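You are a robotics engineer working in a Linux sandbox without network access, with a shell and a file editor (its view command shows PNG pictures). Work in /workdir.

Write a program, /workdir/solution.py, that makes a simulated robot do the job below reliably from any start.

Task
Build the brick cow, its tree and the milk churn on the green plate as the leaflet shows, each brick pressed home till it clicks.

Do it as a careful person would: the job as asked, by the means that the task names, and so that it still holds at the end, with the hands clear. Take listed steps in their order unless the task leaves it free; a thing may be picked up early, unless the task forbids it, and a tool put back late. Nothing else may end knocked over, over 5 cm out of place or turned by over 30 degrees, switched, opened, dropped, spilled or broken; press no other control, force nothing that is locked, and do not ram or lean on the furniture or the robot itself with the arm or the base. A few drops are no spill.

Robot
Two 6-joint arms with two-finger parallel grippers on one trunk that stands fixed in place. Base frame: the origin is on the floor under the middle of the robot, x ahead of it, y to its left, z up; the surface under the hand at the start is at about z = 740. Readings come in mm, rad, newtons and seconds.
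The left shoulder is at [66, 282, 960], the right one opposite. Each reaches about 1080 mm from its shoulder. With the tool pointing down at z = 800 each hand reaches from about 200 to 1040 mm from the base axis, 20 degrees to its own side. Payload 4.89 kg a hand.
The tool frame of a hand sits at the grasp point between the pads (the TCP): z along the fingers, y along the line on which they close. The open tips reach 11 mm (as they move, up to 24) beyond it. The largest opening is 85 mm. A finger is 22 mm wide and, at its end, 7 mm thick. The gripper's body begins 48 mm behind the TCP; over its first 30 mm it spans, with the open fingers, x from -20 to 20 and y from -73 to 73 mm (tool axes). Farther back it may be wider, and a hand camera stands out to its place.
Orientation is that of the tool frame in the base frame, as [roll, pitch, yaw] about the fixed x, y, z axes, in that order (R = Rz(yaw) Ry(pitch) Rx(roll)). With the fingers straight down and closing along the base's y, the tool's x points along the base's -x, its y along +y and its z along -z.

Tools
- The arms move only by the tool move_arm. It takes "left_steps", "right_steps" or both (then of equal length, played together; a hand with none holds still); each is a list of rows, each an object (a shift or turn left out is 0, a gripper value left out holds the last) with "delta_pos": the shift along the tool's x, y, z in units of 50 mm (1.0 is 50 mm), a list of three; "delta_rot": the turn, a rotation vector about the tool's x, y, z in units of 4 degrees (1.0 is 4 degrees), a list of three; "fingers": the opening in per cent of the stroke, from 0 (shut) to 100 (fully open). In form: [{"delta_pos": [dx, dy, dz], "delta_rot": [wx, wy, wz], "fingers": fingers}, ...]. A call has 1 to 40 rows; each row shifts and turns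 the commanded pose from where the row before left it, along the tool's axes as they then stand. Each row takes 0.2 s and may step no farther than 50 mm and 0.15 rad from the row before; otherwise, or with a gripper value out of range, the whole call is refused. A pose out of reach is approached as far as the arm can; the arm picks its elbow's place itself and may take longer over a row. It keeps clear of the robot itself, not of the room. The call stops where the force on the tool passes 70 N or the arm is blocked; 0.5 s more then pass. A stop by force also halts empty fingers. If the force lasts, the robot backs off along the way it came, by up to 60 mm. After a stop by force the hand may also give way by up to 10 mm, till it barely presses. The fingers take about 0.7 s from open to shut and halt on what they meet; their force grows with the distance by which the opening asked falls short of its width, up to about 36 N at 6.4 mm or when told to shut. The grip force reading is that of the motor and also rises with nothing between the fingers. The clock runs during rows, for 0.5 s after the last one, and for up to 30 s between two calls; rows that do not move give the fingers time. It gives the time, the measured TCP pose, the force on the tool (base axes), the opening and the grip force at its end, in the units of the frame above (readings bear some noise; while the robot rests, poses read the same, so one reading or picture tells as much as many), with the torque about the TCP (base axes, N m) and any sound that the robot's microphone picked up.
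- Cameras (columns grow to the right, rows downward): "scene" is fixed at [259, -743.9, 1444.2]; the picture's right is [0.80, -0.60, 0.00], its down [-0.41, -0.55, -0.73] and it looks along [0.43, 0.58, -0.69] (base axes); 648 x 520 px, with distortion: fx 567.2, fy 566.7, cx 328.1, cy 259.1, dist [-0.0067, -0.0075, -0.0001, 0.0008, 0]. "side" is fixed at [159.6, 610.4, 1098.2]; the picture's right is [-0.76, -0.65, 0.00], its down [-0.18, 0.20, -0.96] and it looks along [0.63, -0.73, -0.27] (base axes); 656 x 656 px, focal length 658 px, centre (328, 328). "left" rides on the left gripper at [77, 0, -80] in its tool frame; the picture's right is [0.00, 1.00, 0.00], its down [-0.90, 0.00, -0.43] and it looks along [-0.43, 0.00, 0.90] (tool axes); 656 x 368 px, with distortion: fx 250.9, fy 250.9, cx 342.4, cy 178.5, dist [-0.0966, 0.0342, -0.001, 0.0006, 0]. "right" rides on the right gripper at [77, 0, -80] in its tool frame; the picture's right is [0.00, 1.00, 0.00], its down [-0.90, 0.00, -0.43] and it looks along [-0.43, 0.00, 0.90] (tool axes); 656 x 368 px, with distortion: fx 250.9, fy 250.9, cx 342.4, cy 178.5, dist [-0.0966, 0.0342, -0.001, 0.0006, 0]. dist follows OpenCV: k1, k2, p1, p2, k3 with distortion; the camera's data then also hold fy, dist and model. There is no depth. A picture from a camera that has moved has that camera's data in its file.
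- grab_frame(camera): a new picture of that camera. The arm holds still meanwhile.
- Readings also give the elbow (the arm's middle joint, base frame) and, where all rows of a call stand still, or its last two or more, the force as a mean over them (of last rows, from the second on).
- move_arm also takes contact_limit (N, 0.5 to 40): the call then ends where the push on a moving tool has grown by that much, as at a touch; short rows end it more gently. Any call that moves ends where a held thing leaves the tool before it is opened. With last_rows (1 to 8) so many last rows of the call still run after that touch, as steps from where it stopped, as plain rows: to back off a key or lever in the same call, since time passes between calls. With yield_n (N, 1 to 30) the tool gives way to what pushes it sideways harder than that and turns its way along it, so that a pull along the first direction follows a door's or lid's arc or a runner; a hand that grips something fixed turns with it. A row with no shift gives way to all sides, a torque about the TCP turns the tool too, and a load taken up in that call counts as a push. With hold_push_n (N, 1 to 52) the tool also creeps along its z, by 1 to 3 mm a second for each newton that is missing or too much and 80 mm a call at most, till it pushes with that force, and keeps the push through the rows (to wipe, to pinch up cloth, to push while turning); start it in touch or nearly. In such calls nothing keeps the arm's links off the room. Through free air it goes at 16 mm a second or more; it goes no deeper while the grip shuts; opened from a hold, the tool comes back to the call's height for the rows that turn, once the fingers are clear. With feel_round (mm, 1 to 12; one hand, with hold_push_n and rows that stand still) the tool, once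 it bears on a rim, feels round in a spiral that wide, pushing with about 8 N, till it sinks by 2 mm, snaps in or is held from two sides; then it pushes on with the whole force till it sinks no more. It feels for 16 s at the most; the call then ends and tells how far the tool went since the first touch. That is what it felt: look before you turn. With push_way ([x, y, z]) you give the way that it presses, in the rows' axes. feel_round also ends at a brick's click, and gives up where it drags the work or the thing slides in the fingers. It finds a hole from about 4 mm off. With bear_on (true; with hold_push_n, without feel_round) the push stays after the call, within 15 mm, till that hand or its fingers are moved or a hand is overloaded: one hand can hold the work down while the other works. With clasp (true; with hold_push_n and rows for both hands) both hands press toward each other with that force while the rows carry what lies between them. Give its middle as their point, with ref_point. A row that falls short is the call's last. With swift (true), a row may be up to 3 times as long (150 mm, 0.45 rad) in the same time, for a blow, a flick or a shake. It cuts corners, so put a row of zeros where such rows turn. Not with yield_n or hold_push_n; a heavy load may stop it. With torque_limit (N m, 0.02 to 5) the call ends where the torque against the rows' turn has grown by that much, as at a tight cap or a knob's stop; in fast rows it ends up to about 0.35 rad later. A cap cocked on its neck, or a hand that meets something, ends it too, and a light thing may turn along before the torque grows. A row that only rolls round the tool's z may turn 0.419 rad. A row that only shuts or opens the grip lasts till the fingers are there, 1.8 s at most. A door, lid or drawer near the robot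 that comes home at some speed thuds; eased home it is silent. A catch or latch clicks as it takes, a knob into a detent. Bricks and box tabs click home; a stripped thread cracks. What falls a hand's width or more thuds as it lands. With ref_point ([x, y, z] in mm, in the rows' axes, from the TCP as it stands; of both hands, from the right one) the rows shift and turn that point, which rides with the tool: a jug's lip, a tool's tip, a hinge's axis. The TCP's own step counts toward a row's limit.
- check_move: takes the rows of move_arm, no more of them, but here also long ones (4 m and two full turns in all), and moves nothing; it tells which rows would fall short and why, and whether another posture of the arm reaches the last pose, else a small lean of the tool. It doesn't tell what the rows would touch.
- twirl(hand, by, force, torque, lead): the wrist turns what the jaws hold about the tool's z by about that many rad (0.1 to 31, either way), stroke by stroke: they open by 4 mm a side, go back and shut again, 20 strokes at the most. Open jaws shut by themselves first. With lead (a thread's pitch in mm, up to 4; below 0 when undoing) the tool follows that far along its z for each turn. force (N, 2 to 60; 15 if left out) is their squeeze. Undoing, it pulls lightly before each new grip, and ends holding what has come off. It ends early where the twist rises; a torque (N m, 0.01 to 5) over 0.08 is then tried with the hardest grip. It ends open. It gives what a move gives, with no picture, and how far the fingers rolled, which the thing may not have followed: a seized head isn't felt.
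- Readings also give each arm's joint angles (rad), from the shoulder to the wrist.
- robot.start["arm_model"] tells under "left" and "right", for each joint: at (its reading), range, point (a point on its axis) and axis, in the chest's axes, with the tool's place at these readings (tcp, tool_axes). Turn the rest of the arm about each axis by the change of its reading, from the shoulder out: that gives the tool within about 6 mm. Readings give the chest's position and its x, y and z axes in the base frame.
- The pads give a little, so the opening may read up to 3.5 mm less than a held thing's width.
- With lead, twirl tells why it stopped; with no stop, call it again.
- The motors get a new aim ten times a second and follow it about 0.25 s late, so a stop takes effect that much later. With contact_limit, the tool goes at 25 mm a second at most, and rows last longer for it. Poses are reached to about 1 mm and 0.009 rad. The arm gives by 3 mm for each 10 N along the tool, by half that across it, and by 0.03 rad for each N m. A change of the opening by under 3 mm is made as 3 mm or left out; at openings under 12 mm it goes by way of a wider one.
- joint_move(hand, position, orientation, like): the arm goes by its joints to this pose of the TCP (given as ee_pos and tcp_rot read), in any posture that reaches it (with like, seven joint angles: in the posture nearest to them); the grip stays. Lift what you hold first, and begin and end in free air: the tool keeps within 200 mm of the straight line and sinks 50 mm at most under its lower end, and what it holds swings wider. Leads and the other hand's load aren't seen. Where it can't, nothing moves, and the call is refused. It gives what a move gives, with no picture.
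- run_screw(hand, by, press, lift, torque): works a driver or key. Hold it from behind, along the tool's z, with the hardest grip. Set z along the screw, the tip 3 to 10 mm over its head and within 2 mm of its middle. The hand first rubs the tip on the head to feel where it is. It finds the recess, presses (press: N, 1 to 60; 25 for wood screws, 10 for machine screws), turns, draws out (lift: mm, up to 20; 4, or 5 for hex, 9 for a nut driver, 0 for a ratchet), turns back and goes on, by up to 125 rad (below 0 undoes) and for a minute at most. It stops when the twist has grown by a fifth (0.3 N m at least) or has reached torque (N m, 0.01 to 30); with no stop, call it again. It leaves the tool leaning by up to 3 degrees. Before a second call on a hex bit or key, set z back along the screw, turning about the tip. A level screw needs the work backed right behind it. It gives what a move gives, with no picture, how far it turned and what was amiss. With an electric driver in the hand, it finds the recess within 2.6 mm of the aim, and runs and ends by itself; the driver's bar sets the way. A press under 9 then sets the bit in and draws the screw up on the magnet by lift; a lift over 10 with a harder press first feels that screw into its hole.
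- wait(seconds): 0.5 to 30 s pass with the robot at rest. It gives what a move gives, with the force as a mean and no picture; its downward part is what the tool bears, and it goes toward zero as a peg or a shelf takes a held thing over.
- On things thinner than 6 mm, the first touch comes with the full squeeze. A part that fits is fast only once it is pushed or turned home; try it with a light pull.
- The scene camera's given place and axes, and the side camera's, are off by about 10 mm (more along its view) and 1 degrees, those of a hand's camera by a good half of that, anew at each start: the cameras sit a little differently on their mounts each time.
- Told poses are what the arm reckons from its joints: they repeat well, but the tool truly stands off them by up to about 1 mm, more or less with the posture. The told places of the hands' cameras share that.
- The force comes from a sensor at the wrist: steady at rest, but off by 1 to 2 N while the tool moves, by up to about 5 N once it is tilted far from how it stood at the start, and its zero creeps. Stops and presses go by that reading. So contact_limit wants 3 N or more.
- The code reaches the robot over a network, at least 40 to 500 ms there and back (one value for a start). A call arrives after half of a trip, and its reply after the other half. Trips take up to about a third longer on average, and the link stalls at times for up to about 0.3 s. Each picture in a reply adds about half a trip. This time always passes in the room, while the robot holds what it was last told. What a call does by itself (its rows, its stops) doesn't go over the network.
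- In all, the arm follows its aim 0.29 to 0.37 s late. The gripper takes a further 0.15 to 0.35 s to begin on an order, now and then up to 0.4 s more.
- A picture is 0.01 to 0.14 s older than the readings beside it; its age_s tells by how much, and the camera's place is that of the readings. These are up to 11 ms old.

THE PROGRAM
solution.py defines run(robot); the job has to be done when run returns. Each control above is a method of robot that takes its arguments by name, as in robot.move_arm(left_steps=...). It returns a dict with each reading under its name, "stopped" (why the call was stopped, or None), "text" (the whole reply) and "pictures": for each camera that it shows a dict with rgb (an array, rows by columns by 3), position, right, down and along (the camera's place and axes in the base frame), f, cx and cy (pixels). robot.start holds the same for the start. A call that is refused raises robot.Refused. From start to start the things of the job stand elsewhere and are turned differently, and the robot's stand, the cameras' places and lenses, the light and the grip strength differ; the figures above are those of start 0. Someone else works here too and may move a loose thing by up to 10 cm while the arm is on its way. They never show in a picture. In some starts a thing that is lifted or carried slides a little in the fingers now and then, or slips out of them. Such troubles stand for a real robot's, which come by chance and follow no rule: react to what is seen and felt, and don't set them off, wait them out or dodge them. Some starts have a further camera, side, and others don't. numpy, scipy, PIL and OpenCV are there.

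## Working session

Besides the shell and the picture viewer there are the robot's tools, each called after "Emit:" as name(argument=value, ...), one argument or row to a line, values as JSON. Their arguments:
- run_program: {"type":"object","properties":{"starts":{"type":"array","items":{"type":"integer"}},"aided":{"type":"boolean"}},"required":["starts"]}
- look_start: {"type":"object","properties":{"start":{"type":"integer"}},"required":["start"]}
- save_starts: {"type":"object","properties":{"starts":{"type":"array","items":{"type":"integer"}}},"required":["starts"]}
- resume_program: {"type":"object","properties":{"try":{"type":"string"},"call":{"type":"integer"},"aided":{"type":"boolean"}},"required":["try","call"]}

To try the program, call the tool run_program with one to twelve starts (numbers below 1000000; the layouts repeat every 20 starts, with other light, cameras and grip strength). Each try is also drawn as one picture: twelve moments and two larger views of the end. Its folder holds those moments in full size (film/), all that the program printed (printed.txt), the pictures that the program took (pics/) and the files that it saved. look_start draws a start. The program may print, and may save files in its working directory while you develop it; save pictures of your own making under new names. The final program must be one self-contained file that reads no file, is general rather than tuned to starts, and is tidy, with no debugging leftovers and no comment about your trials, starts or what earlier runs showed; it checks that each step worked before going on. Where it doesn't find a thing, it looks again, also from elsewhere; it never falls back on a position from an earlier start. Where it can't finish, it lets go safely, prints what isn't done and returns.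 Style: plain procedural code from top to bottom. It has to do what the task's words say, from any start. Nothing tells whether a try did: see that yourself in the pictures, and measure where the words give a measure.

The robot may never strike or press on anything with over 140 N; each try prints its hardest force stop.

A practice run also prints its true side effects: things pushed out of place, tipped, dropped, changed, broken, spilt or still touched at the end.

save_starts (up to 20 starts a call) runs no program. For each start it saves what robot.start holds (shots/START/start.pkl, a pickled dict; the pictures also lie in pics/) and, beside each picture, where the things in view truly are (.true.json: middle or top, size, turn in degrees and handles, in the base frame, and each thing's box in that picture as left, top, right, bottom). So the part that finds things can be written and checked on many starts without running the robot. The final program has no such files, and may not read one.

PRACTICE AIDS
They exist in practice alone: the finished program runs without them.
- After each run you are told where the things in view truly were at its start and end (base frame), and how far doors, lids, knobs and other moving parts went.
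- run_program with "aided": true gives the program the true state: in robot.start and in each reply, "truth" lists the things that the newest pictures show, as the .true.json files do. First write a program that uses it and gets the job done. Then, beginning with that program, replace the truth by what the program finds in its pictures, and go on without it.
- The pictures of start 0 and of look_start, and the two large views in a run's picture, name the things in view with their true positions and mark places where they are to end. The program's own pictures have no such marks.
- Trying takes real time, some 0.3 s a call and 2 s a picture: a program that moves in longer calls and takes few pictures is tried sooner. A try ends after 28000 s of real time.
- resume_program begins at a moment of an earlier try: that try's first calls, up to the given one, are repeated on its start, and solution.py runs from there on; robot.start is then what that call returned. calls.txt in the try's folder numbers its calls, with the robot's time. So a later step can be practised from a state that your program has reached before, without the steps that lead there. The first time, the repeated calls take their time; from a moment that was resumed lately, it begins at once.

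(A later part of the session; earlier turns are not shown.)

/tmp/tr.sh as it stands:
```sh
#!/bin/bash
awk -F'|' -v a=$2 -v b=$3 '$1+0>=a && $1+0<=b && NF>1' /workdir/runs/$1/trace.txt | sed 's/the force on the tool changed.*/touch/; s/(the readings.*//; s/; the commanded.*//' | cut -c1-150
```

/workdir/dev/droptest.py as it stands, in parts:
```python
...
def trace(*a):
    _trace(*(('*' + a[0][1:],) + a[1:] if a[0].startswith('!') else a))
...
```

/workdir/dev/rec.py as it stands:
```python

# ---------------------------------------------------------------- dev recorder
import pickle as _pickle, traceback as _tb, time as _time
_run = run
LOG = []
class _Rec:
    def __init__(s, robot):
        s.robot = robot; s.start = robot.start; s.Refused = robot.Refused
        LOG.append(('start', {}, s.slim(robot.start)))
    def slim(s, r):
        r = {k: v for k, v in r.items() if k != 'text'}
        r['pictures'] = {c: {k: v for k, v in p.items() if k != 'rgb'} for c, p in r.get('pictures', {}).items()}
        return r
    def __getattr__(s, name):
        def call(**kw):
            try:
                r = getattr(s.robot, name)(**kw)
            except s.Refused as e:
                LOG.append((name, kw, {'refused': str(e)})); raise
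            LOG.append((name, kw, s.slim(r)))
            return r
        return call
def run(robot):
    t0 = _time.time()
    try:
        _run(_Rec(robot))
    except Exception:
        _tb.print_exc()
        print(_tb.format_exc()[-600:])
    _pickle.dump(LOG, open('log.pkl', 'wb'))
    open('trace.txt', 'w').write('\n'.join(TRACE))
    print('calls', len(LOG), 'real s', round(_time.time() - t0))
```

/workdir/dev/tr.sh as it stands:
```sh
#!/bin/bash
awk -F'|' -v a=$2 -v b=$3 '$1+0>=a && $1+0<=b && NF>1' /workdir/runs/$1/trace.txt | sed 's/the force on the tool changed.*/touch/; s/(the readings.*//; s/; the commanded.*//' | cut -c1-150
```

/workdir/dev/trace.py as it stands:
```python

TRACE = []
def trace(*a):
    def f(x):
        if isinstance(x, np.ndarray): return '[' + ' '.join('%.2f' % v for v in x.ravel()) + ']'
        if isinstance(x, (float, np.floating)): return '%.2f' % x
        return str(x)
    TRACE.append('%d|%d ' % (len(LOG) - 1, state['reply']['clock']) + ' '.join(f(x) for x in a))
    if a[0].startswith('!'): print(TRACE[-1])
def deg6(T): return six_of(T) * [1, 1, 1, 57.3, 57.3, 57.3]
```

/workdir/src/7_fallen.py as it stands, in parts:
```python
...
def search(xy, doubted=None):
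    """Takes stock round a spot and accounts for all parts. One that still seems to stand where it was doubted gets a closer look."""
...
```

```bash
cd /workdir && for a in "025_start81 1012 1044" "025_start81 1173 1204" "025_start79 793 876" "025_start82 700 731"; do echo "== $a"; dev/tr.sh $a | grep -v rim | cut -c1-100; done
```

```text
== 025_start81 1012 1044
1012|1586 sight pink slope scan 0.45 fit 1.00 moved [-0.64 -0.08 0.03 -0.03]
1012|1586 !landed [-0.62 -0.07 3.53 -0.16 0.27 -0.03]
1012|1586 !no click pink slope
1015|1590 plate [0.11 -0.01 -0.35 -0.04 -0.11 0.02] fit 0.91
1018|1594  press 6.00 h 3.37 F 5.30 side [-0.20 0.28] xy [-0.46 -0.31]
1019|1595  press 8.00 h 3.17 F 7.50 side [1.32 0.37] xy [-0.56 -0.32]
1020|1596  press 10.00 h 2.87 F 11.00 side [3.46 -0.46] xy [-0.78 -0.15]
1021|1597  press 12.00 h 1.17 F 12.00 side [3.86 -0.41] xy [-1.12 0.01]
1022|1599  press 14.00 h 0.67 F 14.90 side [4.74 0.01] xy [-1.23 0.10]
1023|1600  press 16.00 h -0.03 F 17.40 side [5.76 0.03] xy [-1.10 -0.19]
1024|1601  press 18.00 h -0.13 F 20.90 side [6.74 0.46] xy [-1.20 -0.20]
1025|1602  press 20.00 h -0.23 F 24.90 side [7.35 0.65] xy [-1.30 -0.22]
1027|1605 !no click pink slope
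1030|1607 plate [-0.55 0.03 -0.10 0.04 0.02 -0.02] fit 0.96
1033|1611  press 6.00 h 1.64 F 0.80 side [-0.45 -0.36] xy [-0.24 -0.03]
1034|1612  press 8.00 h 0.84 F 4.20 side [0.80 -1.30] xy [-0.94 -0.12]
1035|1614  press 10.00 h 0.74 F 7.70 side [1.02 0.34] xy [-0.83 -0.21]
1036|1615  press 12.00 h 0.64 F 11.60 side [3.30 -0.77] xy [-1.04 -0.13]
1037|1616  press 14.00 h 0.54 F 13.60 side [3.93 -0.89] xy [-1.06 -0.03]
1038|1617  press 16.00 h 0.44 F 17.50 side [4.83 -0.57] xy [-1.16 -0.05]
1039|1618  press 18.00 h 0.34 F 21.20 side [5.90 -0.13] xy [-1.24 -0.16]
1040|1619  press 20.00 h 0.24 F 24.90 side [6.87 0.40] xy [-1.12 -0.34]
1041|1621  press 22.00 h 0.14 F 28.60 side [7.65 0.81] xy [-1.22 -0.36]
1042|1622  press 24.00 h 0.04 F 32.40 side [8.56 1.03] xy [-1.31 -0.47]
1043|1623  press 26.00 h -0.16 F 36.30 side [7.95 2.88] xy [-1.27 -0.77]
== 025_start81 1173 1204
1173|1805 sight grey round scan 0.74 fit 0.93 moved [0.76 -0.31 -0.01 0.10]
1173|1805 !landed [0.75 -0.31 3.49 0.04 -0.15 0.10]
1173|1805 !no click grey round
1176|1810 plate [-0.13 0.16 0.11 0.01 0.07 0.06] fit 0.87
1179|1816  press 6.00 h 1.89 F 2.80 side [-0.34 0.36] xy [0.01 -0.39]
1180|1817  press 8.00 h 1.49 F 5.70 side [-0.27 0.57] xy [-0.38 -0.54]
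1181|1818  press 10.00 h 0.79 F 8.90 side [-2.21 0.02] xy [-0.74 -0.08]
1182|1819  press 12.00 h -0.71 F 9.90 side [-1.92 1.67] xy [-1.26 0.05]
1183|1821  press 14.00 h -0.71 F 14.20 side [-0.61 1.74] xy [-1.25 -0.05]
1184|1822  press 16.00 h -0.81 F 18.40 side [0.28 1.96] xy [-1.13 -0.23]
1185|1823  press 18.00 h -0.91 F 22.60 side [1.92 2.58] xy [-1.21 -0.35]
1186|1824  press 20.00 h -1.01 F 25.00 side [3.19 1.34] xy [-1.21 -0.35]
1188|1826 !no click grey round
1191|1830 plate [0.43 0.13 0.16 0.01 -0.02 0.12] fit 0.87
1194|1836  press 6.00 h 0.50 F -0.20 side [-0.15 -0.42] xy [-0.10 -0.10]
1195|1837  press 8.00 h -1.00 F 0.20 side [0.14 -0.28] xy [-0.12 -0.00]
1196|1838  press 10.00 h -1.20 F 3.80 side [0.90 0.12] xy [-0.22 -0.02]
1197|1839  press 12.00 h -1.40 F 7.70 side [2.05 0.67] xy [-0.22 -0.02]
1198|1841  press 14.00 h -1.50 F 12.10 side [3.19 1.22] xy [-0.22 -0.02]
1199|1842  press 16.00 h -1.80 F 16.50 side [4.14 1.75] xy [-0.13 0.10]
1200|1843  press 18.00 h -1.90 F 20.80 side [5.39 2.32] xy [-0.23 0.08]
1201|1844  press 20.00 h -2.00 F 24.60 side [6.34 2.84] xy [-0.42 -0.04]
1202|1845  press 22.00 h -2.10 F 29.30 side [7.60 3.31] xy [-0.52 -0.05]
1203|1846  press 24.00 h -2.20 F 32.80 side [6.15 2.12] xy [-0.62 -0.07]
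== 025_start79 793 876
793|1161 sight grey round scan 0.68 fit 0.96 moved [-0.16 -0.72 -0.11 -0.49]
793|1161 !landed [-0.17 -0.73 3.39 0.21 -0.02 -0.49]
793|1161 !no click grey round
796|1166 plate [-0.10 -0.18 -0.34 0.03 -0.02 -0.03] fit 0.86
799|1171  press 6.00 h 1.95 F 1.30 side [-0.40 -0.01] xy [-0.38 -0.14]
800|1172  press 8.00 h 1.45 F 4.80 side [0.20 0.13] xy [-0.57 -0.55]
801|1173  press 10.00 h 0.95 F 7.20 side [-0.56 -0.99] xy [-0.77 -0.76]
802|1175  press 12.00 h -0.65 F 9.00 side [-2.09 -0.13] xy [-1.46 -0.89]
803|1176  press 14.00 h -0.75 F 12.20 side [-2.59 0.07] xy [-1.17 -0.78]
804|1177  press 16.00 h -1.25 F 17.20 side [0.15 2.18] xy [-1.05 -1.28]
805|1178  press 18.00 h -1.45 F 22.10 side [2.14 2.46] xy [-1.05 -1.28]
806|1179  press 20.00 h -1.75 F 26.90 side [3.42 3.32] xy [-0.66 -1.17]
808|1181 !no click grey round
811|1185 plate [0.49 0.27 0.39 0.00 -0.07 0.06] fit 0.88
814|1191  press 6.00 h 0.51 F -0.10 side [0.49 0.21] xy [0.21 0.11]
815|1192  press 8.00 h -1.19 F -0.20 side [-0.12 0.50] xy [0.10 0.20]
816|1193  press 10.00 h -1.49 F 3.70 side [0.57 1.13] xy [0.01 0.09]
817|1194  press 12.00 h -1.69 F 8.40 side [1.24 2.57] xy [0.01 0.09]
818|1195  press 14.00 h -1.89 F 11.00 side [1.53 2.99] xy [0.00 0.19]
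819|1196  press 16.00 h -2.09 F 15.40 side [2.41 4.04] xy [-0.10 0.19]
820|1197  press 18.00 h -2.29 F 20.30 side [3.29 5.09] xy [-0.20 0.08]
821|1198  press 20.00 h -2.39 F 24.90 side [3.96 6.33] xy [-0.19 -0.02]
822|1200  press 22.00 h -2.59 F 29.40 side [4.94 7.18] xy [-0.29 -0.22]
824|1202 !no click from above grey round
824|1202 PLAN 16 grey round right direct 1.94 at [424.71 74.04] grasp [0.00 0.00 15.00] tilt 15.00
827|1208 sight grey round scan 0.62 fit 0.79 moved [-0.40 -0.03 -0.78 -0.30]
831|1214 gripped 31.60 27.60 off [0.18 -0.26 -0.32 -0.21 0.12 -0.11] seen [-0.85 0.10 0.62] 0.51 fre
833|1218 reply pop None
834|1218 held dx 0.03 [0.06 0.76] 0.52 free [1.75 -2.86 2.73]
834|1218 plate [-4.20 -2.90 -0.07 -0.02 0.08 -2.71] fit 0.99
834|1218 seat [-0.00 -0.04 -0.02]
837|1223 hover [-0.26 0.06 7.13 -0.54 -0.12 -0.05] 0.27 0.00
838|1224  press 6.00 h 5.36 F 9.80 side [1.13 2.33] xy [-0.22 -0.43]
839|1226  press 8.00 h 3.66 F 9.80 side [-0.49 -0.00] xy [-0.14 -0.23]
840|1227  press 10.00 h 3.56 F 16.60 side [1.56 3.30] xy [-0.14 -0.23]
841|1228  press 12.00 h 3.56 F 18.60 side [2.12 3.85] xy [-0.13 -0.33]
844|1232 !no click grey round
847|1237 plate [-0.57 1.33 0.10 -0.02 -0.13 -0.54] fit 0.89
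850|1242  press 6.00 h 1.27 F 0.00 side [-0.77 -0.37] xy [-0.03 0.24]
851|1243  press 8.00 h -0.73 F 0.00 side [-0.65 -0.56] xy [-0.12 0.03]
852|1244  press 10.00 h -1.43 F 3.40 side [-0.40 0.08] xy [-0.13 0.12]
853|1246  press 12.00 h -1.63 F 7.20 side [-0.08 1.12] xy [-0.33 0.11]
854|1247  press 14.00 h -1.73 F 11.20 side [1.16 2.05] xy [-0.33 0.11]
855|1248  press 16.00 h -1.93 F 15.70 side [1.55 3.40] xy [-0.43 0.10]
856|1249  press 18.00 h -2.23 F 20.20 side [2.28 4.48] xy [-0.34 0.20]
857|1250  press 20.00 h -2.53 F 25.10 side [3.48 5.81] xy [-0.02 0.03]
859|1252 !no click grey round
862|1256 plate [-0.08 -0.24 -0.40 -0.04 -0.07 -0.08] fit 0.98
865|1262  press 6.00 h 1.21 F 0.20 side [0.14 -0.39] xy [-0.20 0.02]
866|1263  press 8.00 h -0.69 F 0.50 side [0.00 -1.10] xy [-0.18 -0.18]
867|1264  press 10.00 h -1.39 F 3.70 side [0.14 -0.28] xy [-0.11 0.12]
868|1265  press 12.00 h -1.59 F 9.20 side [0.92 1.41] xy [-0.11 0.02]
869|1266  press 14.00 h -1.69 F 11.10 side [-0.13 -0.29] xy [-0.12 0.12]
870|1267  press 16.00 h -1.79 F 15.90 side [2.14 2.64] xy [-0.20 -0.09]
871|1268  press 18.00 h -1.89 F 20.00 side [1.27 1.27] xy [-0.10 -0.08]
872|1269 reply click None
872|1269  press 20.00 h -2.39 F 24.30 side [2.39 2.48] xy [-0.17 -0.39]
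874|1272 PLAN 17 brown round left direct 1.51 at [595.00 406.00] grasp [0.00 0.00 0.00] tilt 0.00
== 025_start82 700 731
700|1096 sight grey round scan 0.67 fit 0.90 moved [-0.31 -0.31 0.19 0.43]
700|1096 !landed [-0.31 -0.31 3.69 -0.05 0.06 0.43]
700|1096 !no click grey round
703|1101 plate [-0.26 0.12 -0.06 0.03 -0.01 0.04] fit 0.86
706|1107  press 6.00 h 1.85 F 3.00 side [-0.40 0.03] xy [-0.44 0.01]
707|1108  press 8.00 h 1.35 F 6.70 side [-0.72 1.36] xy [-0.85 -0.07]
708|1109  press 10.00 h 0.35 F 7.90 side [-1.52 -0.19] xy [-1.27 -0.44]
709|1110  press 12.00 h -0.55 F 10.10 side [-2.49 0.38] xy [-1.64 -0.02]
710|1111  press 14.00 h -0.55 F 14.40 side [-0.40 0.25] xy [-1.64 -0.02]
711|1113  press 16.00 h -0.65 F 19.30 side [1.41 0.34] xy [-1.64 -0.02]
712|1114  press 18.00 h -0.75 F 23.60 side [2.41 0.28] xy [-1.64 -0.02]
713|1115  press 20.00 h -0.75 F 28.00 side [3.53 0.71] xy [-1.65 -0.12]
715|1117 !no click grey round
718|1121 plate [1.15 -0.02 -0.10 0.01 0.03 0.08] fit 0.85
721|1127  press 6.00 h 1.22 F -0.30 side [-0.08 0.31] xy [-0.27 -0.19]
722|1128  press 8.00 h -0.98 F 0.20 side [0.20 -0.01] xy [-0.07 -0.31]
723|1129  press 10.00 h -0.98 F 4.00 side [1.01 0.14] xy [-0.17 -0.30]
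724|1130  press 12.00 h -1.08 F 8.40 side [2.34 0.76] xy [-0.17 -0.30]
725|1131  press 14.00 h -1.18 F 12.60 side [3.44 0.69] xy [-0.27 -0.29]
726|1133  press 16.00 h -1.28 F 17.10 side [4.45 0.93] xy [-0.37 -0.29]
727|1134  press 18.00 h -1.38 F 21.50 side [5.29 1.58] xy [-0.47 -0.28]
728|1135  press 20.00 h -1.38 F 25.70 side [5.86 1.15] xy [-0.58 -0.37]
729|1136  press 22.00 h -1.48 F 30.00 side [5.52 -0.83] xy [-0.68 -0.37]
730|1137  press 24.00 h -1.58 F 34.20 side [6.64 -0.49] xy [-0.78 -0.36]
```

```bash
cd /workdir && cat > /tmp/pk.py <<'E'
import glob,re,sys
want=sys.argv[1]
for f in sorted(glob.glob('/workdir/runs/02[12]_*/trace.txt')):
    L=open(f).read().split('\n'); cur=None; out=[]
    for l in L:
        if ' PLAN ' in l: cur=want in l
        if cur:
            m=re.search(r'press (\S+) h (\S+) F (\S+) side \[(\S+) (\S+)\]',l)
            if m: out.append('%.1f:%.0f(%.0f,%.0f)'%tuple(map(float,m.groups()[1:])))
            elif 'click' in l or 'pop' in l: out.append('NO' if '!' in l else 'POP' if 'pop' in l else 'CL')
    print(f.split('/')[-2][-2:],' '.join(out)[:190])
E
python3 /tmp/pk.py pink; python3 /tmp/pk.py grey
```

```text
40 3.1:5(1,-0) 2.8:8(2,-0) 0.7:9(2,1) CL -0.0:12(2,0)
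41 3.2:4(0,-1) 3.0:8(1,-0) 2.5:12(2,-0) CL -0.3:9(2,-1)
42 3.2:4(1,0) 2.9:8(2,0) 2.6:10(3,0) CL -0.1:11(2,0)
43 2.8:4(1,0) 2.6:8(2,-2) 1.9:10(4,-2) CL -0.7:10(4,-2)
44 2.9:4(0,1) 2.5:9(1,3) 2.3:11(2,1) CL -0.3:10(3,2)
45 3.3:4(0,-1) 3.1:8(1,-1) 2.6:12(3,-2) CL 0.2:9(4,-2)
46 3.3:5(1,-1) 2.9:9(2,1) 1.1:10(2,-1) CL 0.4:12(2,1)
47 3.4:4(1,0) 3.0:8(2,1) 0.5:7(2,0) CL -0.0:10(3,-0)
48 2.8:5(0,-1) 2.3:7(2,0) 2.1:10(3,-1) CL -0.4:10(3,-1)
49 2.8:4(0,1) 2.6:6(1,1) 1.9:10(3,-0) -0.0:10(2,1) CL -0.6:13(2,1)
50 3.0:5(-0,-0) 2.6:9(0,-1) 2.3:11(3,-1) -0.0:12(3,-1) CL -0.1:17(4,-2)
51 3.0:6(-0,-1) 2.7:9(2,0) 2.5:12(2,1) CL -0.3:12(3,1)
52 2.9:4(-0,-0) 2.6:8(2,-1) 0.8:9(2,-1) CL -0.6:11(3,-1)
53 3.8:6(2,1) 3.5:10(3,1) 1.5:9(4,0) CL 0.8:12(5,1)
54 2.9:4(0,1) 2.7:7(1,1) 2.5:11(3,0) CL -0.1:10(3,0)
55 3.2:6(0,-1) 2.9:8(2,-2) 0.7:9(2,-2) CL 0.2:10(3,-0)
56 3.0:4(1,1) 2.6:8(2,-0) 2.3:10(2,0) CL -0.4:10(3,-0)
57 2.6:5(2,-1) 2.3:9(2,0) 1.0:9(3,0) CL -0.6:11(4,0)
58 3.3:5(-0,-1) 2.9:8(0,-1) 1.0:9(2,-1) CL -0.1:11(2,-1)
59 3.2:4(1,0) 2.6:8(2,1) 2.3:10(4,1) CL -0.3:9(3,0)
60 2.9:5(0,-0) 2.6:9(1,-0) 2.4:12(2,-0) CL -0.1:11(4,0)
64 3.1:5(0,-0) 2.8:8(2,0) 1.0:9(2,1) CL -0.2:11(2,1)
66 2.7:4(-0,1) 2.4:8(1,1) 2.2:10(1,1) 0.0:10(3,-1) CL -0.5:14(2,1)
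67 3.2:5(2,0) 2.6:9(3,0) 2.4:11(3,1) CL -0.1:10(3,1)
40 2.9:4(1,-0) 2.8:8(2,-0) 2.4:11(3,-0) CL -0.5:10(2,-1)
41 3.4:6(1,0) 3.1:9(2,0) 1.0:9(1,1) CL 0.2:11(2,1)
42 3.0:5(1,0) 2.9:8(2,0) 0.9:8(2,0) CL 0.0:11(3,1)
43 3.0:6(1,-1) 2.7:9(1,-2) 0.6:9(0,-2) CL 0.0:12(0,-3)
44 3.0:5(-0,1) 2.8:9(-1,2) 1.4:10(-1,2) CL -0.2:11(-1,2)
45 2.8:4(0,0) 2.5:7(1,-1) 2.2:10(1,-2) CL -0.2:9(1,-2)
46 3.0:5(-2,1) 2.8:8(-2,2) 0.8:9(-2,2) CL -0.0:11(-3,3)
47 3.2:5(0,0) 2.9:9(2,1) 0.9:10(2,1) CL -0.2:12(2,2)
48 3.2:3(-0,-1) 2.9:8(-0,-3) 2.3:10(0,-3) CL -0.4:10(-0,-3)
49 2.8:5(1,1) 2.6:9(2,2) 1.3:10(3,2) CL -0.3:11(3,1)
50 1.8:2(1,-0) 1.6:6(1,-1) 1.3:9(0,-2) -1.0:9(-0,-3) CL -1.4:12(-0,-3)
51 3.4:5(-1,1) 3.2:9(-2,2) 0.9:9(-2,2) CL 0.1:12(-1,1)
52 3.0:4(-1,-1) 2.8:7(-2,-2) 2.6:9(-2,-2) CL -0.3:9(-2,-2)
53 3.2:5(1,1) 3.0:8(2,1) 0.9:9(3,2) CL 0.2:12(3,3)
54 2.7:4(1,-1) 2.4:8(1,-2) 2.2:10(-0,-1) CL -0.6:9(2,-2)
55 2.7:3(-0,-1) 2.4:6(-0,-2) 2.1:11(0,1) CL -0.6:10(2,-2)
56 3.3:2(-1,-1) 3.0:6(-1,-2) 2.5:9(-2,-2) 0.4:8(-3,-1) CL -0.4:10(-1,1)
57 2.5:4(2,-0) 2.2:6(2,1) 1.8:11(3,1) CL -0.8:9(2,1)
58 2.9:3(-1,-1) 2.6:8(-1,-2) 2.3:11(-0,-3) CL -0.3:10(-1,-2)
59 3.1:4(1,1) 2.9:6(2,1) 2.6:10(2,2) CL -0.4:9(1,1)
60 2.5:4(1,-0) 2.3:8(2,-0) 2.2:12(3,-0) CL -0.6:9(2,-0)
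64 3.4:6(-1,2) 3.1:9(-1,3) 0.5:9(-1,2) CL 0.1:13(-2,4)
66 3.3:5(-1,1) 3.0:9(-2,2) 0.7:9(-2,3) CL -0.0:11(-2,3)
67 2.6:3(0,0) 2.4:7(1,1) 1.9:11(2,2) CL -0.8:11(2,1)
```

```bash
cd /workdir; ls; wc -l src/*.py; cat build.sh
```

```text
__pycache__
build.sh
dev
pics
runs
shots
solution.py
src
start0
  237 src/1_head.py
  140 src/2_arm.py
  354 src/3_see.py
  121 src/4_survey.py
  185 src/5_plan.py
  333 src/6_act.py
  269 src/7_fallen.py
   82 src/8_main.py
 1721 total
#!/bin/bash
cd /workdir
if [ "$1" = final ]; then cat src/[1-9]_*.py | grep -v '# DEV$' > solution.py
else (cat src/[1-9]_*.py dev/trace.py dev/rec.py; [ -n "$2" ] && cat "$2") > solution.py; fi
python3 -m py_compile solution.py && wc -l solution.py
```

```bash
cd /workdir; cat src/1_head.py src/2_arm.py
```

```text
"""Builds the brick cow, its tree and the milk churn on the green plate.

The hand cameras survey the table and are calibrated on the plate's studs. Each
brick is then found again from close by, gripped, lined up over its studs and
pressed till it clicks. Lengths are in mm, angles in rad, poses are 4 x 4 matrices.
"""
from itertools import product

import cv2
import numpy as np
from scipy.ndimage import gaussian_filter
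from scipy.optimize import least_squares, linear_sum_assignment
from scipy.spatial.transform import Rotation

PITCH, BRICK, THIN = 16.0, 19.2, 6.4
STUD_HEIGHT, STUD_RADIUS, HOLE_RADIUS = 4.5, 4.7, 2.7

# Bright rings by their inner and outer radius and how far out they are compared: a stud's top,
# a tube on a part's underside, and the underside of a part with a single stud.
STUD_RING, TUBE_RING, FOOT_RING = (HOLE_RADIUS, np.inf, 4.3), (5.2, 6.6, 8.4), (4.9, np.inf, 7.7)

# Colour, shape, studs along x, studs along y, height. A part's frame is at the middle of its underside.
PLATE = 'green base plate'
KINDS = {
    PLATE: ('green', 'box', 12, 8, THIN),
    'black 2x2': ('black', 'box', 2, 2, BRICK),
    'white 2x2': ('pale', 'box', 2, 2, BRICK),
    'white 2x4': ('pale', 'box', 4, 2, BRICK),
    'white 2x6': ('pale', 'box', 6, 2, BRICK),
    'white 2x4 plate': ('pale', 'box', 4, 2, THIN),
    'brown 2x2': ('brown', 'box', 2, 2, BRICK),
    'brown 2x3': ('brown', 'box', 3, 2, BRICK),
    'brown 2x4': ('brown', 'box', 4, 2, BRICK),
    'brown round': ('brown', 'round', 2, 2, BRICK),
    'red 2x3': ('red', 'box', 3, 2, BRICK),
    'pink slope': ('pink', 'slope', 2, 2, BRICK),
    'yellow round': ('yellow', 'round', 1, 1, BRICK),
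    'grey round': ('pale', 'round', 2, 2, BRICK),
    'lime 4x4 plate': ('lime', 'box', 4, 4, THIN),
    'lime 2x2': ('lime', 'box', 2, 2, BRICK),
}

# The leaflet, in its order: the part, its middle in studs from the plate's corner,
# the height of its underside over the plate in bricks, and its quarter turns.
LEAFLET = [
    ('black 2x2', 1, 2, 0, 0), ('black 2x2', 5, 2, 0, 0),
    ('white 2x2', 1, 2, 1, 0), ('white 2x2', 5, 2, 1, 0),
    ('white 2x6', 3, 2, 2, 0),
    ('brown 2x2', 1, 2, 3, 0), ('white 2x2', 3, 2, 3, 0), ('brown 2x3', 5.5, 2, 3, 0),
    ('red 2x3', 5.5, 2, 4, 0), ('white 2x4 plate', 2, 2, 4, 0),
    ('white 2x4', 6, 2, 5, 0),
    ('brown 2x4', 5, 2, 6, 1), ('pink slope', 7, 2, 6, 0),
    ('yellow round', 5.5, 0.5, 7, 0), ('yellow round', 5.5, 3.5, 7, 0),
    ('brown round', 10, 6, 0, 0), ('grey round', 11, 1, 0, 0),
    ('brown round', 10, 6, 1, 0),
    ('lime 4x4 plate', 10, 6, 2, 0),
    ('lime 2x2', 10, 6, 7 / 3, 0),
]

SIDE = {'left': 1, 'right': -1}
SHOULDERS = {'left': (60, 420, 960), 'right': (60, -420, 960)}
TABLE_GUESS = 740.0
HOVER, ENTERED = 7.0, 2.3  # heights over the seat: where a press begins, and below which the studs have entered
OFFSETS = [(0, 0), (0, 0), (0.8, 0), (-0.8, 0), (0, 0.8), (0, -0.8)]
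GRID_X, GRID_Y = np.arange(280.0, 1200, 2), np.arange(-850.0, 850, 2)
CAMERA_MOUNT = np.array([[0, -0.90278, -0.43010, 77], [1, 0, 0, 0], [0, -0.43010, 0.90278, -80], [0, 0, 0, 1]])

# What the program knows as it goes; run() fills it.
state = {}
inv = np.linalg.inv


# ---------------------------------------------------------------- poses and shapes

def frame(position, rotation):
    pose = np.eye(4)
    pose[:3, :3], pose[:3, 3] = rotation.as_matrix(), position
    return pose


def flat(x, y, z, yaw=0.0):
    c, s = np.cos(yaw), np.sin(yaw)
    return np.array([[c, -s, 0, x], [s, c, 0, y], [0, 0, 1, z], [0, 0, 0, 1]])


def stance(x, y, z, yaw=0.0, tilt=0.0):
    """A tool pose with the fingers down, or tilted towards the yaw's direction, and the camera behind them."""
    return frame((x, y, z), Rotation.from_euler('yz', [np.pi - tilt, yaw]))


def nudge(six):
    return frame(six[:3], Rotation.from_rotvec(six[3:6]))


def six_of(pose):
    return np.r_[pose[:3, 3], Rotation.from_matrix(pose[:3, :3]).as_rotvec()]


def carry(pose, points):
    return points @ pose[:3, :3].T + pose[:3, 3]


def wrap(angle):
    return (angle + np.pi) % (2 * np.pi) - np.pi


def heading(pose):
    return np.arctan2(-pose[0, 1], pose[1, 1])


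def half_size(kind):
    return np.array(KINDS[kind][2:4]) * PITCH / 2 - 0.1


def symmetry(kind):
    """The smallest turn that leaves a part looking the same."""
    _, shape, along, across, _ = KINDS[kind]
    return 2 * np.pi if shape == 'slope' else np.pi / 2 if along == across else np.pi


def lattice(along, across):
    return PITCH * np.array([[i - (along - 1) / 2, j - (across - 1) / 2] for i in range(along) for j in range(across)])


def studs_of(kind):
    cells = lattice(*KINDS[kind][2:4])
    return cells[cells[:, 0] < 0] if KINDS[kind][1] == 'slope' else cells


def outside(kind, xy):
    """How far points of a part's own frame lie outside its footprint; below 0 inside."""
    if KINDS[kind][1] == 'round':
        return np.hypot(xy[..., 0], xy[..., 1]) - half_size(kind)[0]
    over = np.abs(xy[..., :2]) - half_size(kind)
    return np.linalg.norm(np.maximum(over, 0), axis=-1) + np.minimum(over.max(-1), 0)


def circle(count):
    angles = (np.arange(count) + 0.5) * 2 * np.pi / count
    return np.stack([np.cos(angles), np.sin(angles)], 1)


def top_outline(kind):
    """Points round a part's level top, 2 mm apart, and their outward normals."""
    shape, (a, b) = KINDS[kind][1], half_size(kind)
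    if shape == 'round':
        normals = circle(int(np.pi * a))
        return a * normals, normals
    front = 0 if shape == 'slope' else a
    edge = [(x, s * b, 0, s) for s in (-1, 1) for x in np.arange(2 - a, front - 1, 2)]
    edge += [(x, y, s, 0) for x, s in ((-a, -1), (front, 1)) for y in np.arange(2 - b, b - 1, 2)]
    return np.array(edge)[:, :2], np.array(edge)[:, 2:]


def box_corners(low, high):
    return np.array([[x, y, z] for x in (low[0], high[0]) for y in (low[1], high[1]) for z in (low[2], high[2])], float)


def part_corners(kind, pose):
    return carry(pose, box_corners((*-half_size(kind), 0), (*half_size(kind), KINDS[kind][4] + STUD_HEIGHT)))


def hull_points(kind):
    """Points that span a part: the corners or rims of its body, and the rims of its studs."""
    (a, b), shape, height = half_size(kind), KINDS[kind][1], KINDS[kind][4]
    foot = a * circle(20) if shape == 'round' else np.array([[-a, -b], [-a, b], [a, b], [a, -b]])
    top = np.minimum(foot, (0, b)) if shape == 'slope' else foot
    studs = (studs_of(kind)[:, None] + STUD_RADIUS * circle(8)).reshape(-1, 2)
    rings = ((foot, 0), (foot, 4), (top, height), (studs, height + STUD_HEIGHT))
    return np.vstack([np.c_[ring, np.full(len(ring), z)] for ring, z in rings])


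def box_skin(low, high, spacing):
    axes = [np.linspace(a, b, 2 + int(abs(b - a) / spacing)) for a, b in zip(low, high)]
    grid = np.stack(np.meshgrid(*axes), -1).reshape(-1, 3)
    return grid[((grid == low) | (grid == high)).any(1)]


def fingertip(opening):
    """How far the fingertips reach beyond the TCP."""
    return np.sqrt(57 ** 2 - (opening / 2 - 6) ** 2) - 32.8


def gripper_boxes(opening):
    """Boxes in the tool frame that hold the pads, the knuckles, the body, the wrist and the camera."""
    tip, half = fingertip(opening), opening / 2
    boxes = [((-11, s * half, tip - 38), (11, s * (half + 7.5), tip)) for s in (-1, 1)]
    boxes += [((-11, s * half, tip - 38), (11, s * (half + 12), tip - 24)) for s in (-1, 1)]
    boxes += [((-20, s * half, tip - 62), (20, s * (half + 32), tip - 36)) for s in (-1, 1)]
    return boxes + [((-20, -75, -103), (20, 75, -48)), ((-56, -45, -300), (45, 45, -84)), ((38, -22, -116), (97, 22, -84))]


def built_parts():
    return [(kind, state['plate'] @ seat) for kind, seat in state['built']]


def missing():
    """The kinds of the parts that are neither built nor known to stand loose."""
    wanted = [kind for kind, *_ in LEAFLET[len(state['built']):]]
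    for part in state['loose']:
        wanted.remove(part['kind'])
    return wanted


def obstacles(without=None):
    """All that stands on the table, as kinds and poses."""
    things = [(part['kind'], part['pose']) for part in state['loose'] if part is not without]
    return things + ([] if state['plate'] is None else [(PLATE, state['plate'])] + built_parts())


def hand_skin(opening, held=None):
    """Points all over the gripper, and over the part that it holds, in the tool frame."""
    opening = round(opening)
    if opening not in state['skins']:
        state['skins'][opening] = np.vstack([box_skin(*box, 3 if i < 2 else 8) for i, box in enumerate(gripper_boxes(opening))])
    if held is None:
        return state['skins'][opening]
    half = half_size(held['kind'])
    return np.vstack([state['skins'][opening], carry(held['grip'], box_skin((*-half, 0), (*half, KINDS[held['kind']][4]), 7))])


def clearance(pose, skin, things):
    """The room between these points of the tool and the things or the leaning leaflet; room above counts threefold."""
    points = carry(pose, skin)
    if points[:, 2].min() < state['table'] + 0.6:
        return 0
    foot = state['foot'][np.searchsorted(GRID_Y[:-1], points[:, 1])]
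    room = (foot + 0.55 * (points[:, 2] - state['table']) - points[:, 0]).min() - 6
    for kind, place in things:
        top = place[2, 3] + KINDS[kind][4]
        if np.hypot(*(place - pose)[:2, 3]) < 170 + half_size(kind)[0] and top > pose[2, 3] - 80:
            low = points[points[:, 2] < top + 15]
            if len(low):
                beside, above = outside(kind, carry(inv(place), low)), 3 * (low[:, 2] - top)
                room = min(room, np.maximum(beside, above).min(), np.maximum(beside + 3.2, above - 3 * STUD_HEIGHT).min())
    return room


# ---------------------------------------------------------------- the arms

def forearm_end(hand, pose):
    """Where the wrist begins for this tool pose, from the shoulder, and which way the arm then points."""
    wrist = pose[:3, 3] - 242.2 * pose[:3, 2] - SHOULDERS[hand]
    azimuth = np.arctan2(wrist[1], wrist[0]) + SIDE[hand] * np.arcsin(134 / max(np.hypot(*wrist[:2]), 134))
    link = np.cross(pose[:3, 2], [-np.sin(azimuth), np.cos(azimuth), 0])
    return wrist - 100 * link / np.linalg.norm(link), azimuth


def arm_span(hand, pose):
    """How far the upper arm and forearm have to stretch for this tool pose, and which way the arm then points."""
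    joint, azimuth = forearm_end(hand, pose)
    return np.hypot(joint[0] * np.cos(azimuth) + joint[1] * np.sin(azimuth), joint[2]), azimuth


def wrist_clear(hand, pose):
    """Whether the forearm's end, which hangs low behind a tilted tool, keeps off what is built."""
    if pose[2, 2] < -0.95:
        return True
    joint = forearm_end(hand, pose)[0] + SHOULDERS[hand]
    return all(place[2, 3] < joint[2] - 80 or np.hypot(*(place[:2, 3] - joint[:2])) > 230 for _, place in built_parts())


def reachable(hand, pose):
    span, azimuth = arm_span(hand, pose)
    return (250 < span < 805 and abs(wrap(heading(pose) - azimuth)) < 2.7
            and SIDE[hand] * pose[1, 3] > -270 and wrist_clear(hand, pose))


def drawn_in(hand, pose):
    """The pose, shifted towards the shoulder as far as the arm's length asks."""
    while arm_span(hand, pose)[0] > 804:
        azimuth = arm_span(hand, pose)[1]
        pose = flat(-3 * np.cos(azimuth), -3 * np.sin(azimuth), 0) @ pose
    return pose


def raised(pose, by):
    return flat(0, 0, by) @ pose


def reading(hand, name):
    return state['reply'][f'{hand}_{name}']


def tool(hand):
    return frame(reading(hand, 'ee_pos'), Rotation.from_euler('xyz', reading(hand, 'tcp_rot')))


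def between(hand, start, goal, step=45):
    """Poses along the straight way, one for each row, turning the way round that the wrist allows."""
    yaws = [azimuth + wrap(heading(pose) - azimuth) for pose in (start, goal) for azimuth in [arm_span(hand, pose)[1]]]
    first, last = (flat(0, 0, 0, -yaw) @ pose for yaw, pose in zip(yaws, (start, goal)))
    lean, shift, turn = six_of(inv(first) @ last)[3:], (goal - start)[:3, 3], yaws[1] - yaws[0]
    count = int(max(np.linalg.norm(shift) / step, np.hypot(turn, np.linalg.norm(lean)) / 0.135)) + 1
    return [flat(*(start[:3, 3] + t * shift), yaws[0] + t * turn)
            @ frame((0, 0, 0), Rotation.from_matrix(first[:3, :3]) * Rotation.from_rotvec(t * lean))
            for t in np.arange(1, count + 1) / count]


def send(hand, rows, **limits):
    """Plays rows, 40 to a call. False if a call was stopped."""
    for first in range(0, len(rows), 40):
        state['reply'] = state['robot'].move_arm(**{hand + '_steps': rows[first:first + 40]}, **limits)
        for sound in state['heard']:
            state['heard'][sound] += str(state['reply'].get('heard')).count(sound)
        if state['reply'].get('heard') or state['reply']['stopped']: trace('reply', state['reply'].get('heard'), str(state['reply']['stopped'])[:75])  # DEV
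        if state['reply']['stopped']:
            state['aim'][hand] = tool(hand)
            return False
    return True


def move(hand, *goals, opening=None, pressing=False, step=45, **limits):
    """Goes through the poses in straight lines, resting at each. The rows count from the last aim, which a pressing tool lags behind."""
    rows = []
    for goal in goals:
        poses = [state['aim'][hand]] + between(hand, state['aim'][hand], goal, step)
        rows += [{'delta_pos': (six[:3] / 50).tolist(), 'delta_rot': (np.degrees(six[3:]) / 4).tolist()}
                 for six in (six_of(inv(a) @ b) for a, b in zip(poses, poses[1:]))] + [{}]
        state['aim'][hand] = goal
    if opening is not None:
        rows[0]['fingers'] = min(100.0, opening / 0.851)
    if not send(hand, rows, **limits):
        return False
    if pressing:
        return True
    miss = six_of(inv(goals[-1]) @ tool(hand))
    distance, turn = np.linalg.norm(miss[:3]), np.linalg.norm(miss[3:])
    state['aim'][hand] = goals[-1] @ nudge(miss / 2 if distance < 1.2 and turn < 0.015 else miss)
    if not (distance < 4 and turn < 0.03): trace('!missed', hand, miss, goals[-1][:3, 3], np.array(reading(hand, 'wrist_force')))  # DEV
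    return distance < 4 and turn < 0.03


def set_fingers(hand, opening):
    send(hand, [{'fingers': min(100.0, opening / 0.851)}])
    return reading(hand, 'gripper_width')


def holding():
    """Whether the fingers still have the part between them."""
    held = state['held']
    return held is not None and abs(reading(held['hand'], 'gripper_width') - held['width']) < 4


def travel(hand, goal, opening=None):
    """Up, across and down to the goal, as low as all that stands on the table allows."""
    if hand != state['busy']:
        park()
        state['busy'] = hand
    skin = hand_skin(max(reading(hand, 'gripper_width'), opening or 0), state['held'])
    things = obstacles()
    for _ in range(2):
        start = state['aim'][hand]
        for height in state['table'] + np.arange(70, 330, 15):
            way = [drawn_in(hand, raised(pose, max(0, height - pose[2, 3]))) for pose in (start, goal)]
            farthest = max(between(hand, *way), key=lambda pose: arm_span(hand, pose)[0])
            if arm_span(hand, farthest)[0] > 810:
                way.insert(1, drawn_in(hand, farthest))
            poses = way[:1] + [pose for leg in zip(way, way[1:]) for pose in between(hand, *leg, 20)]
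            if all(clearance(pose, skin, things) > 20 and wrist_clear(hand, pose) for pose in poses):
                break
        if way[0][2, 3] > start[2, 3] + 1 and opening is not None:
            move(hand, way.pop(0))
        way = [pose for pose in way if min(abs(pose - end).max() for end in (start, goal)) > 1]
        if move(hand, *way, goal, opening=opening, step=45 if state['held'] is None else 25):
            return True
        if state['held'] is not None and not holding():
            break
    return False


def park():
    hand = state['busy']
    if hand is not None:
        travel(hand, stance(500, 540 * SIDE[hand], 1000))
    state['busy'] = None
```

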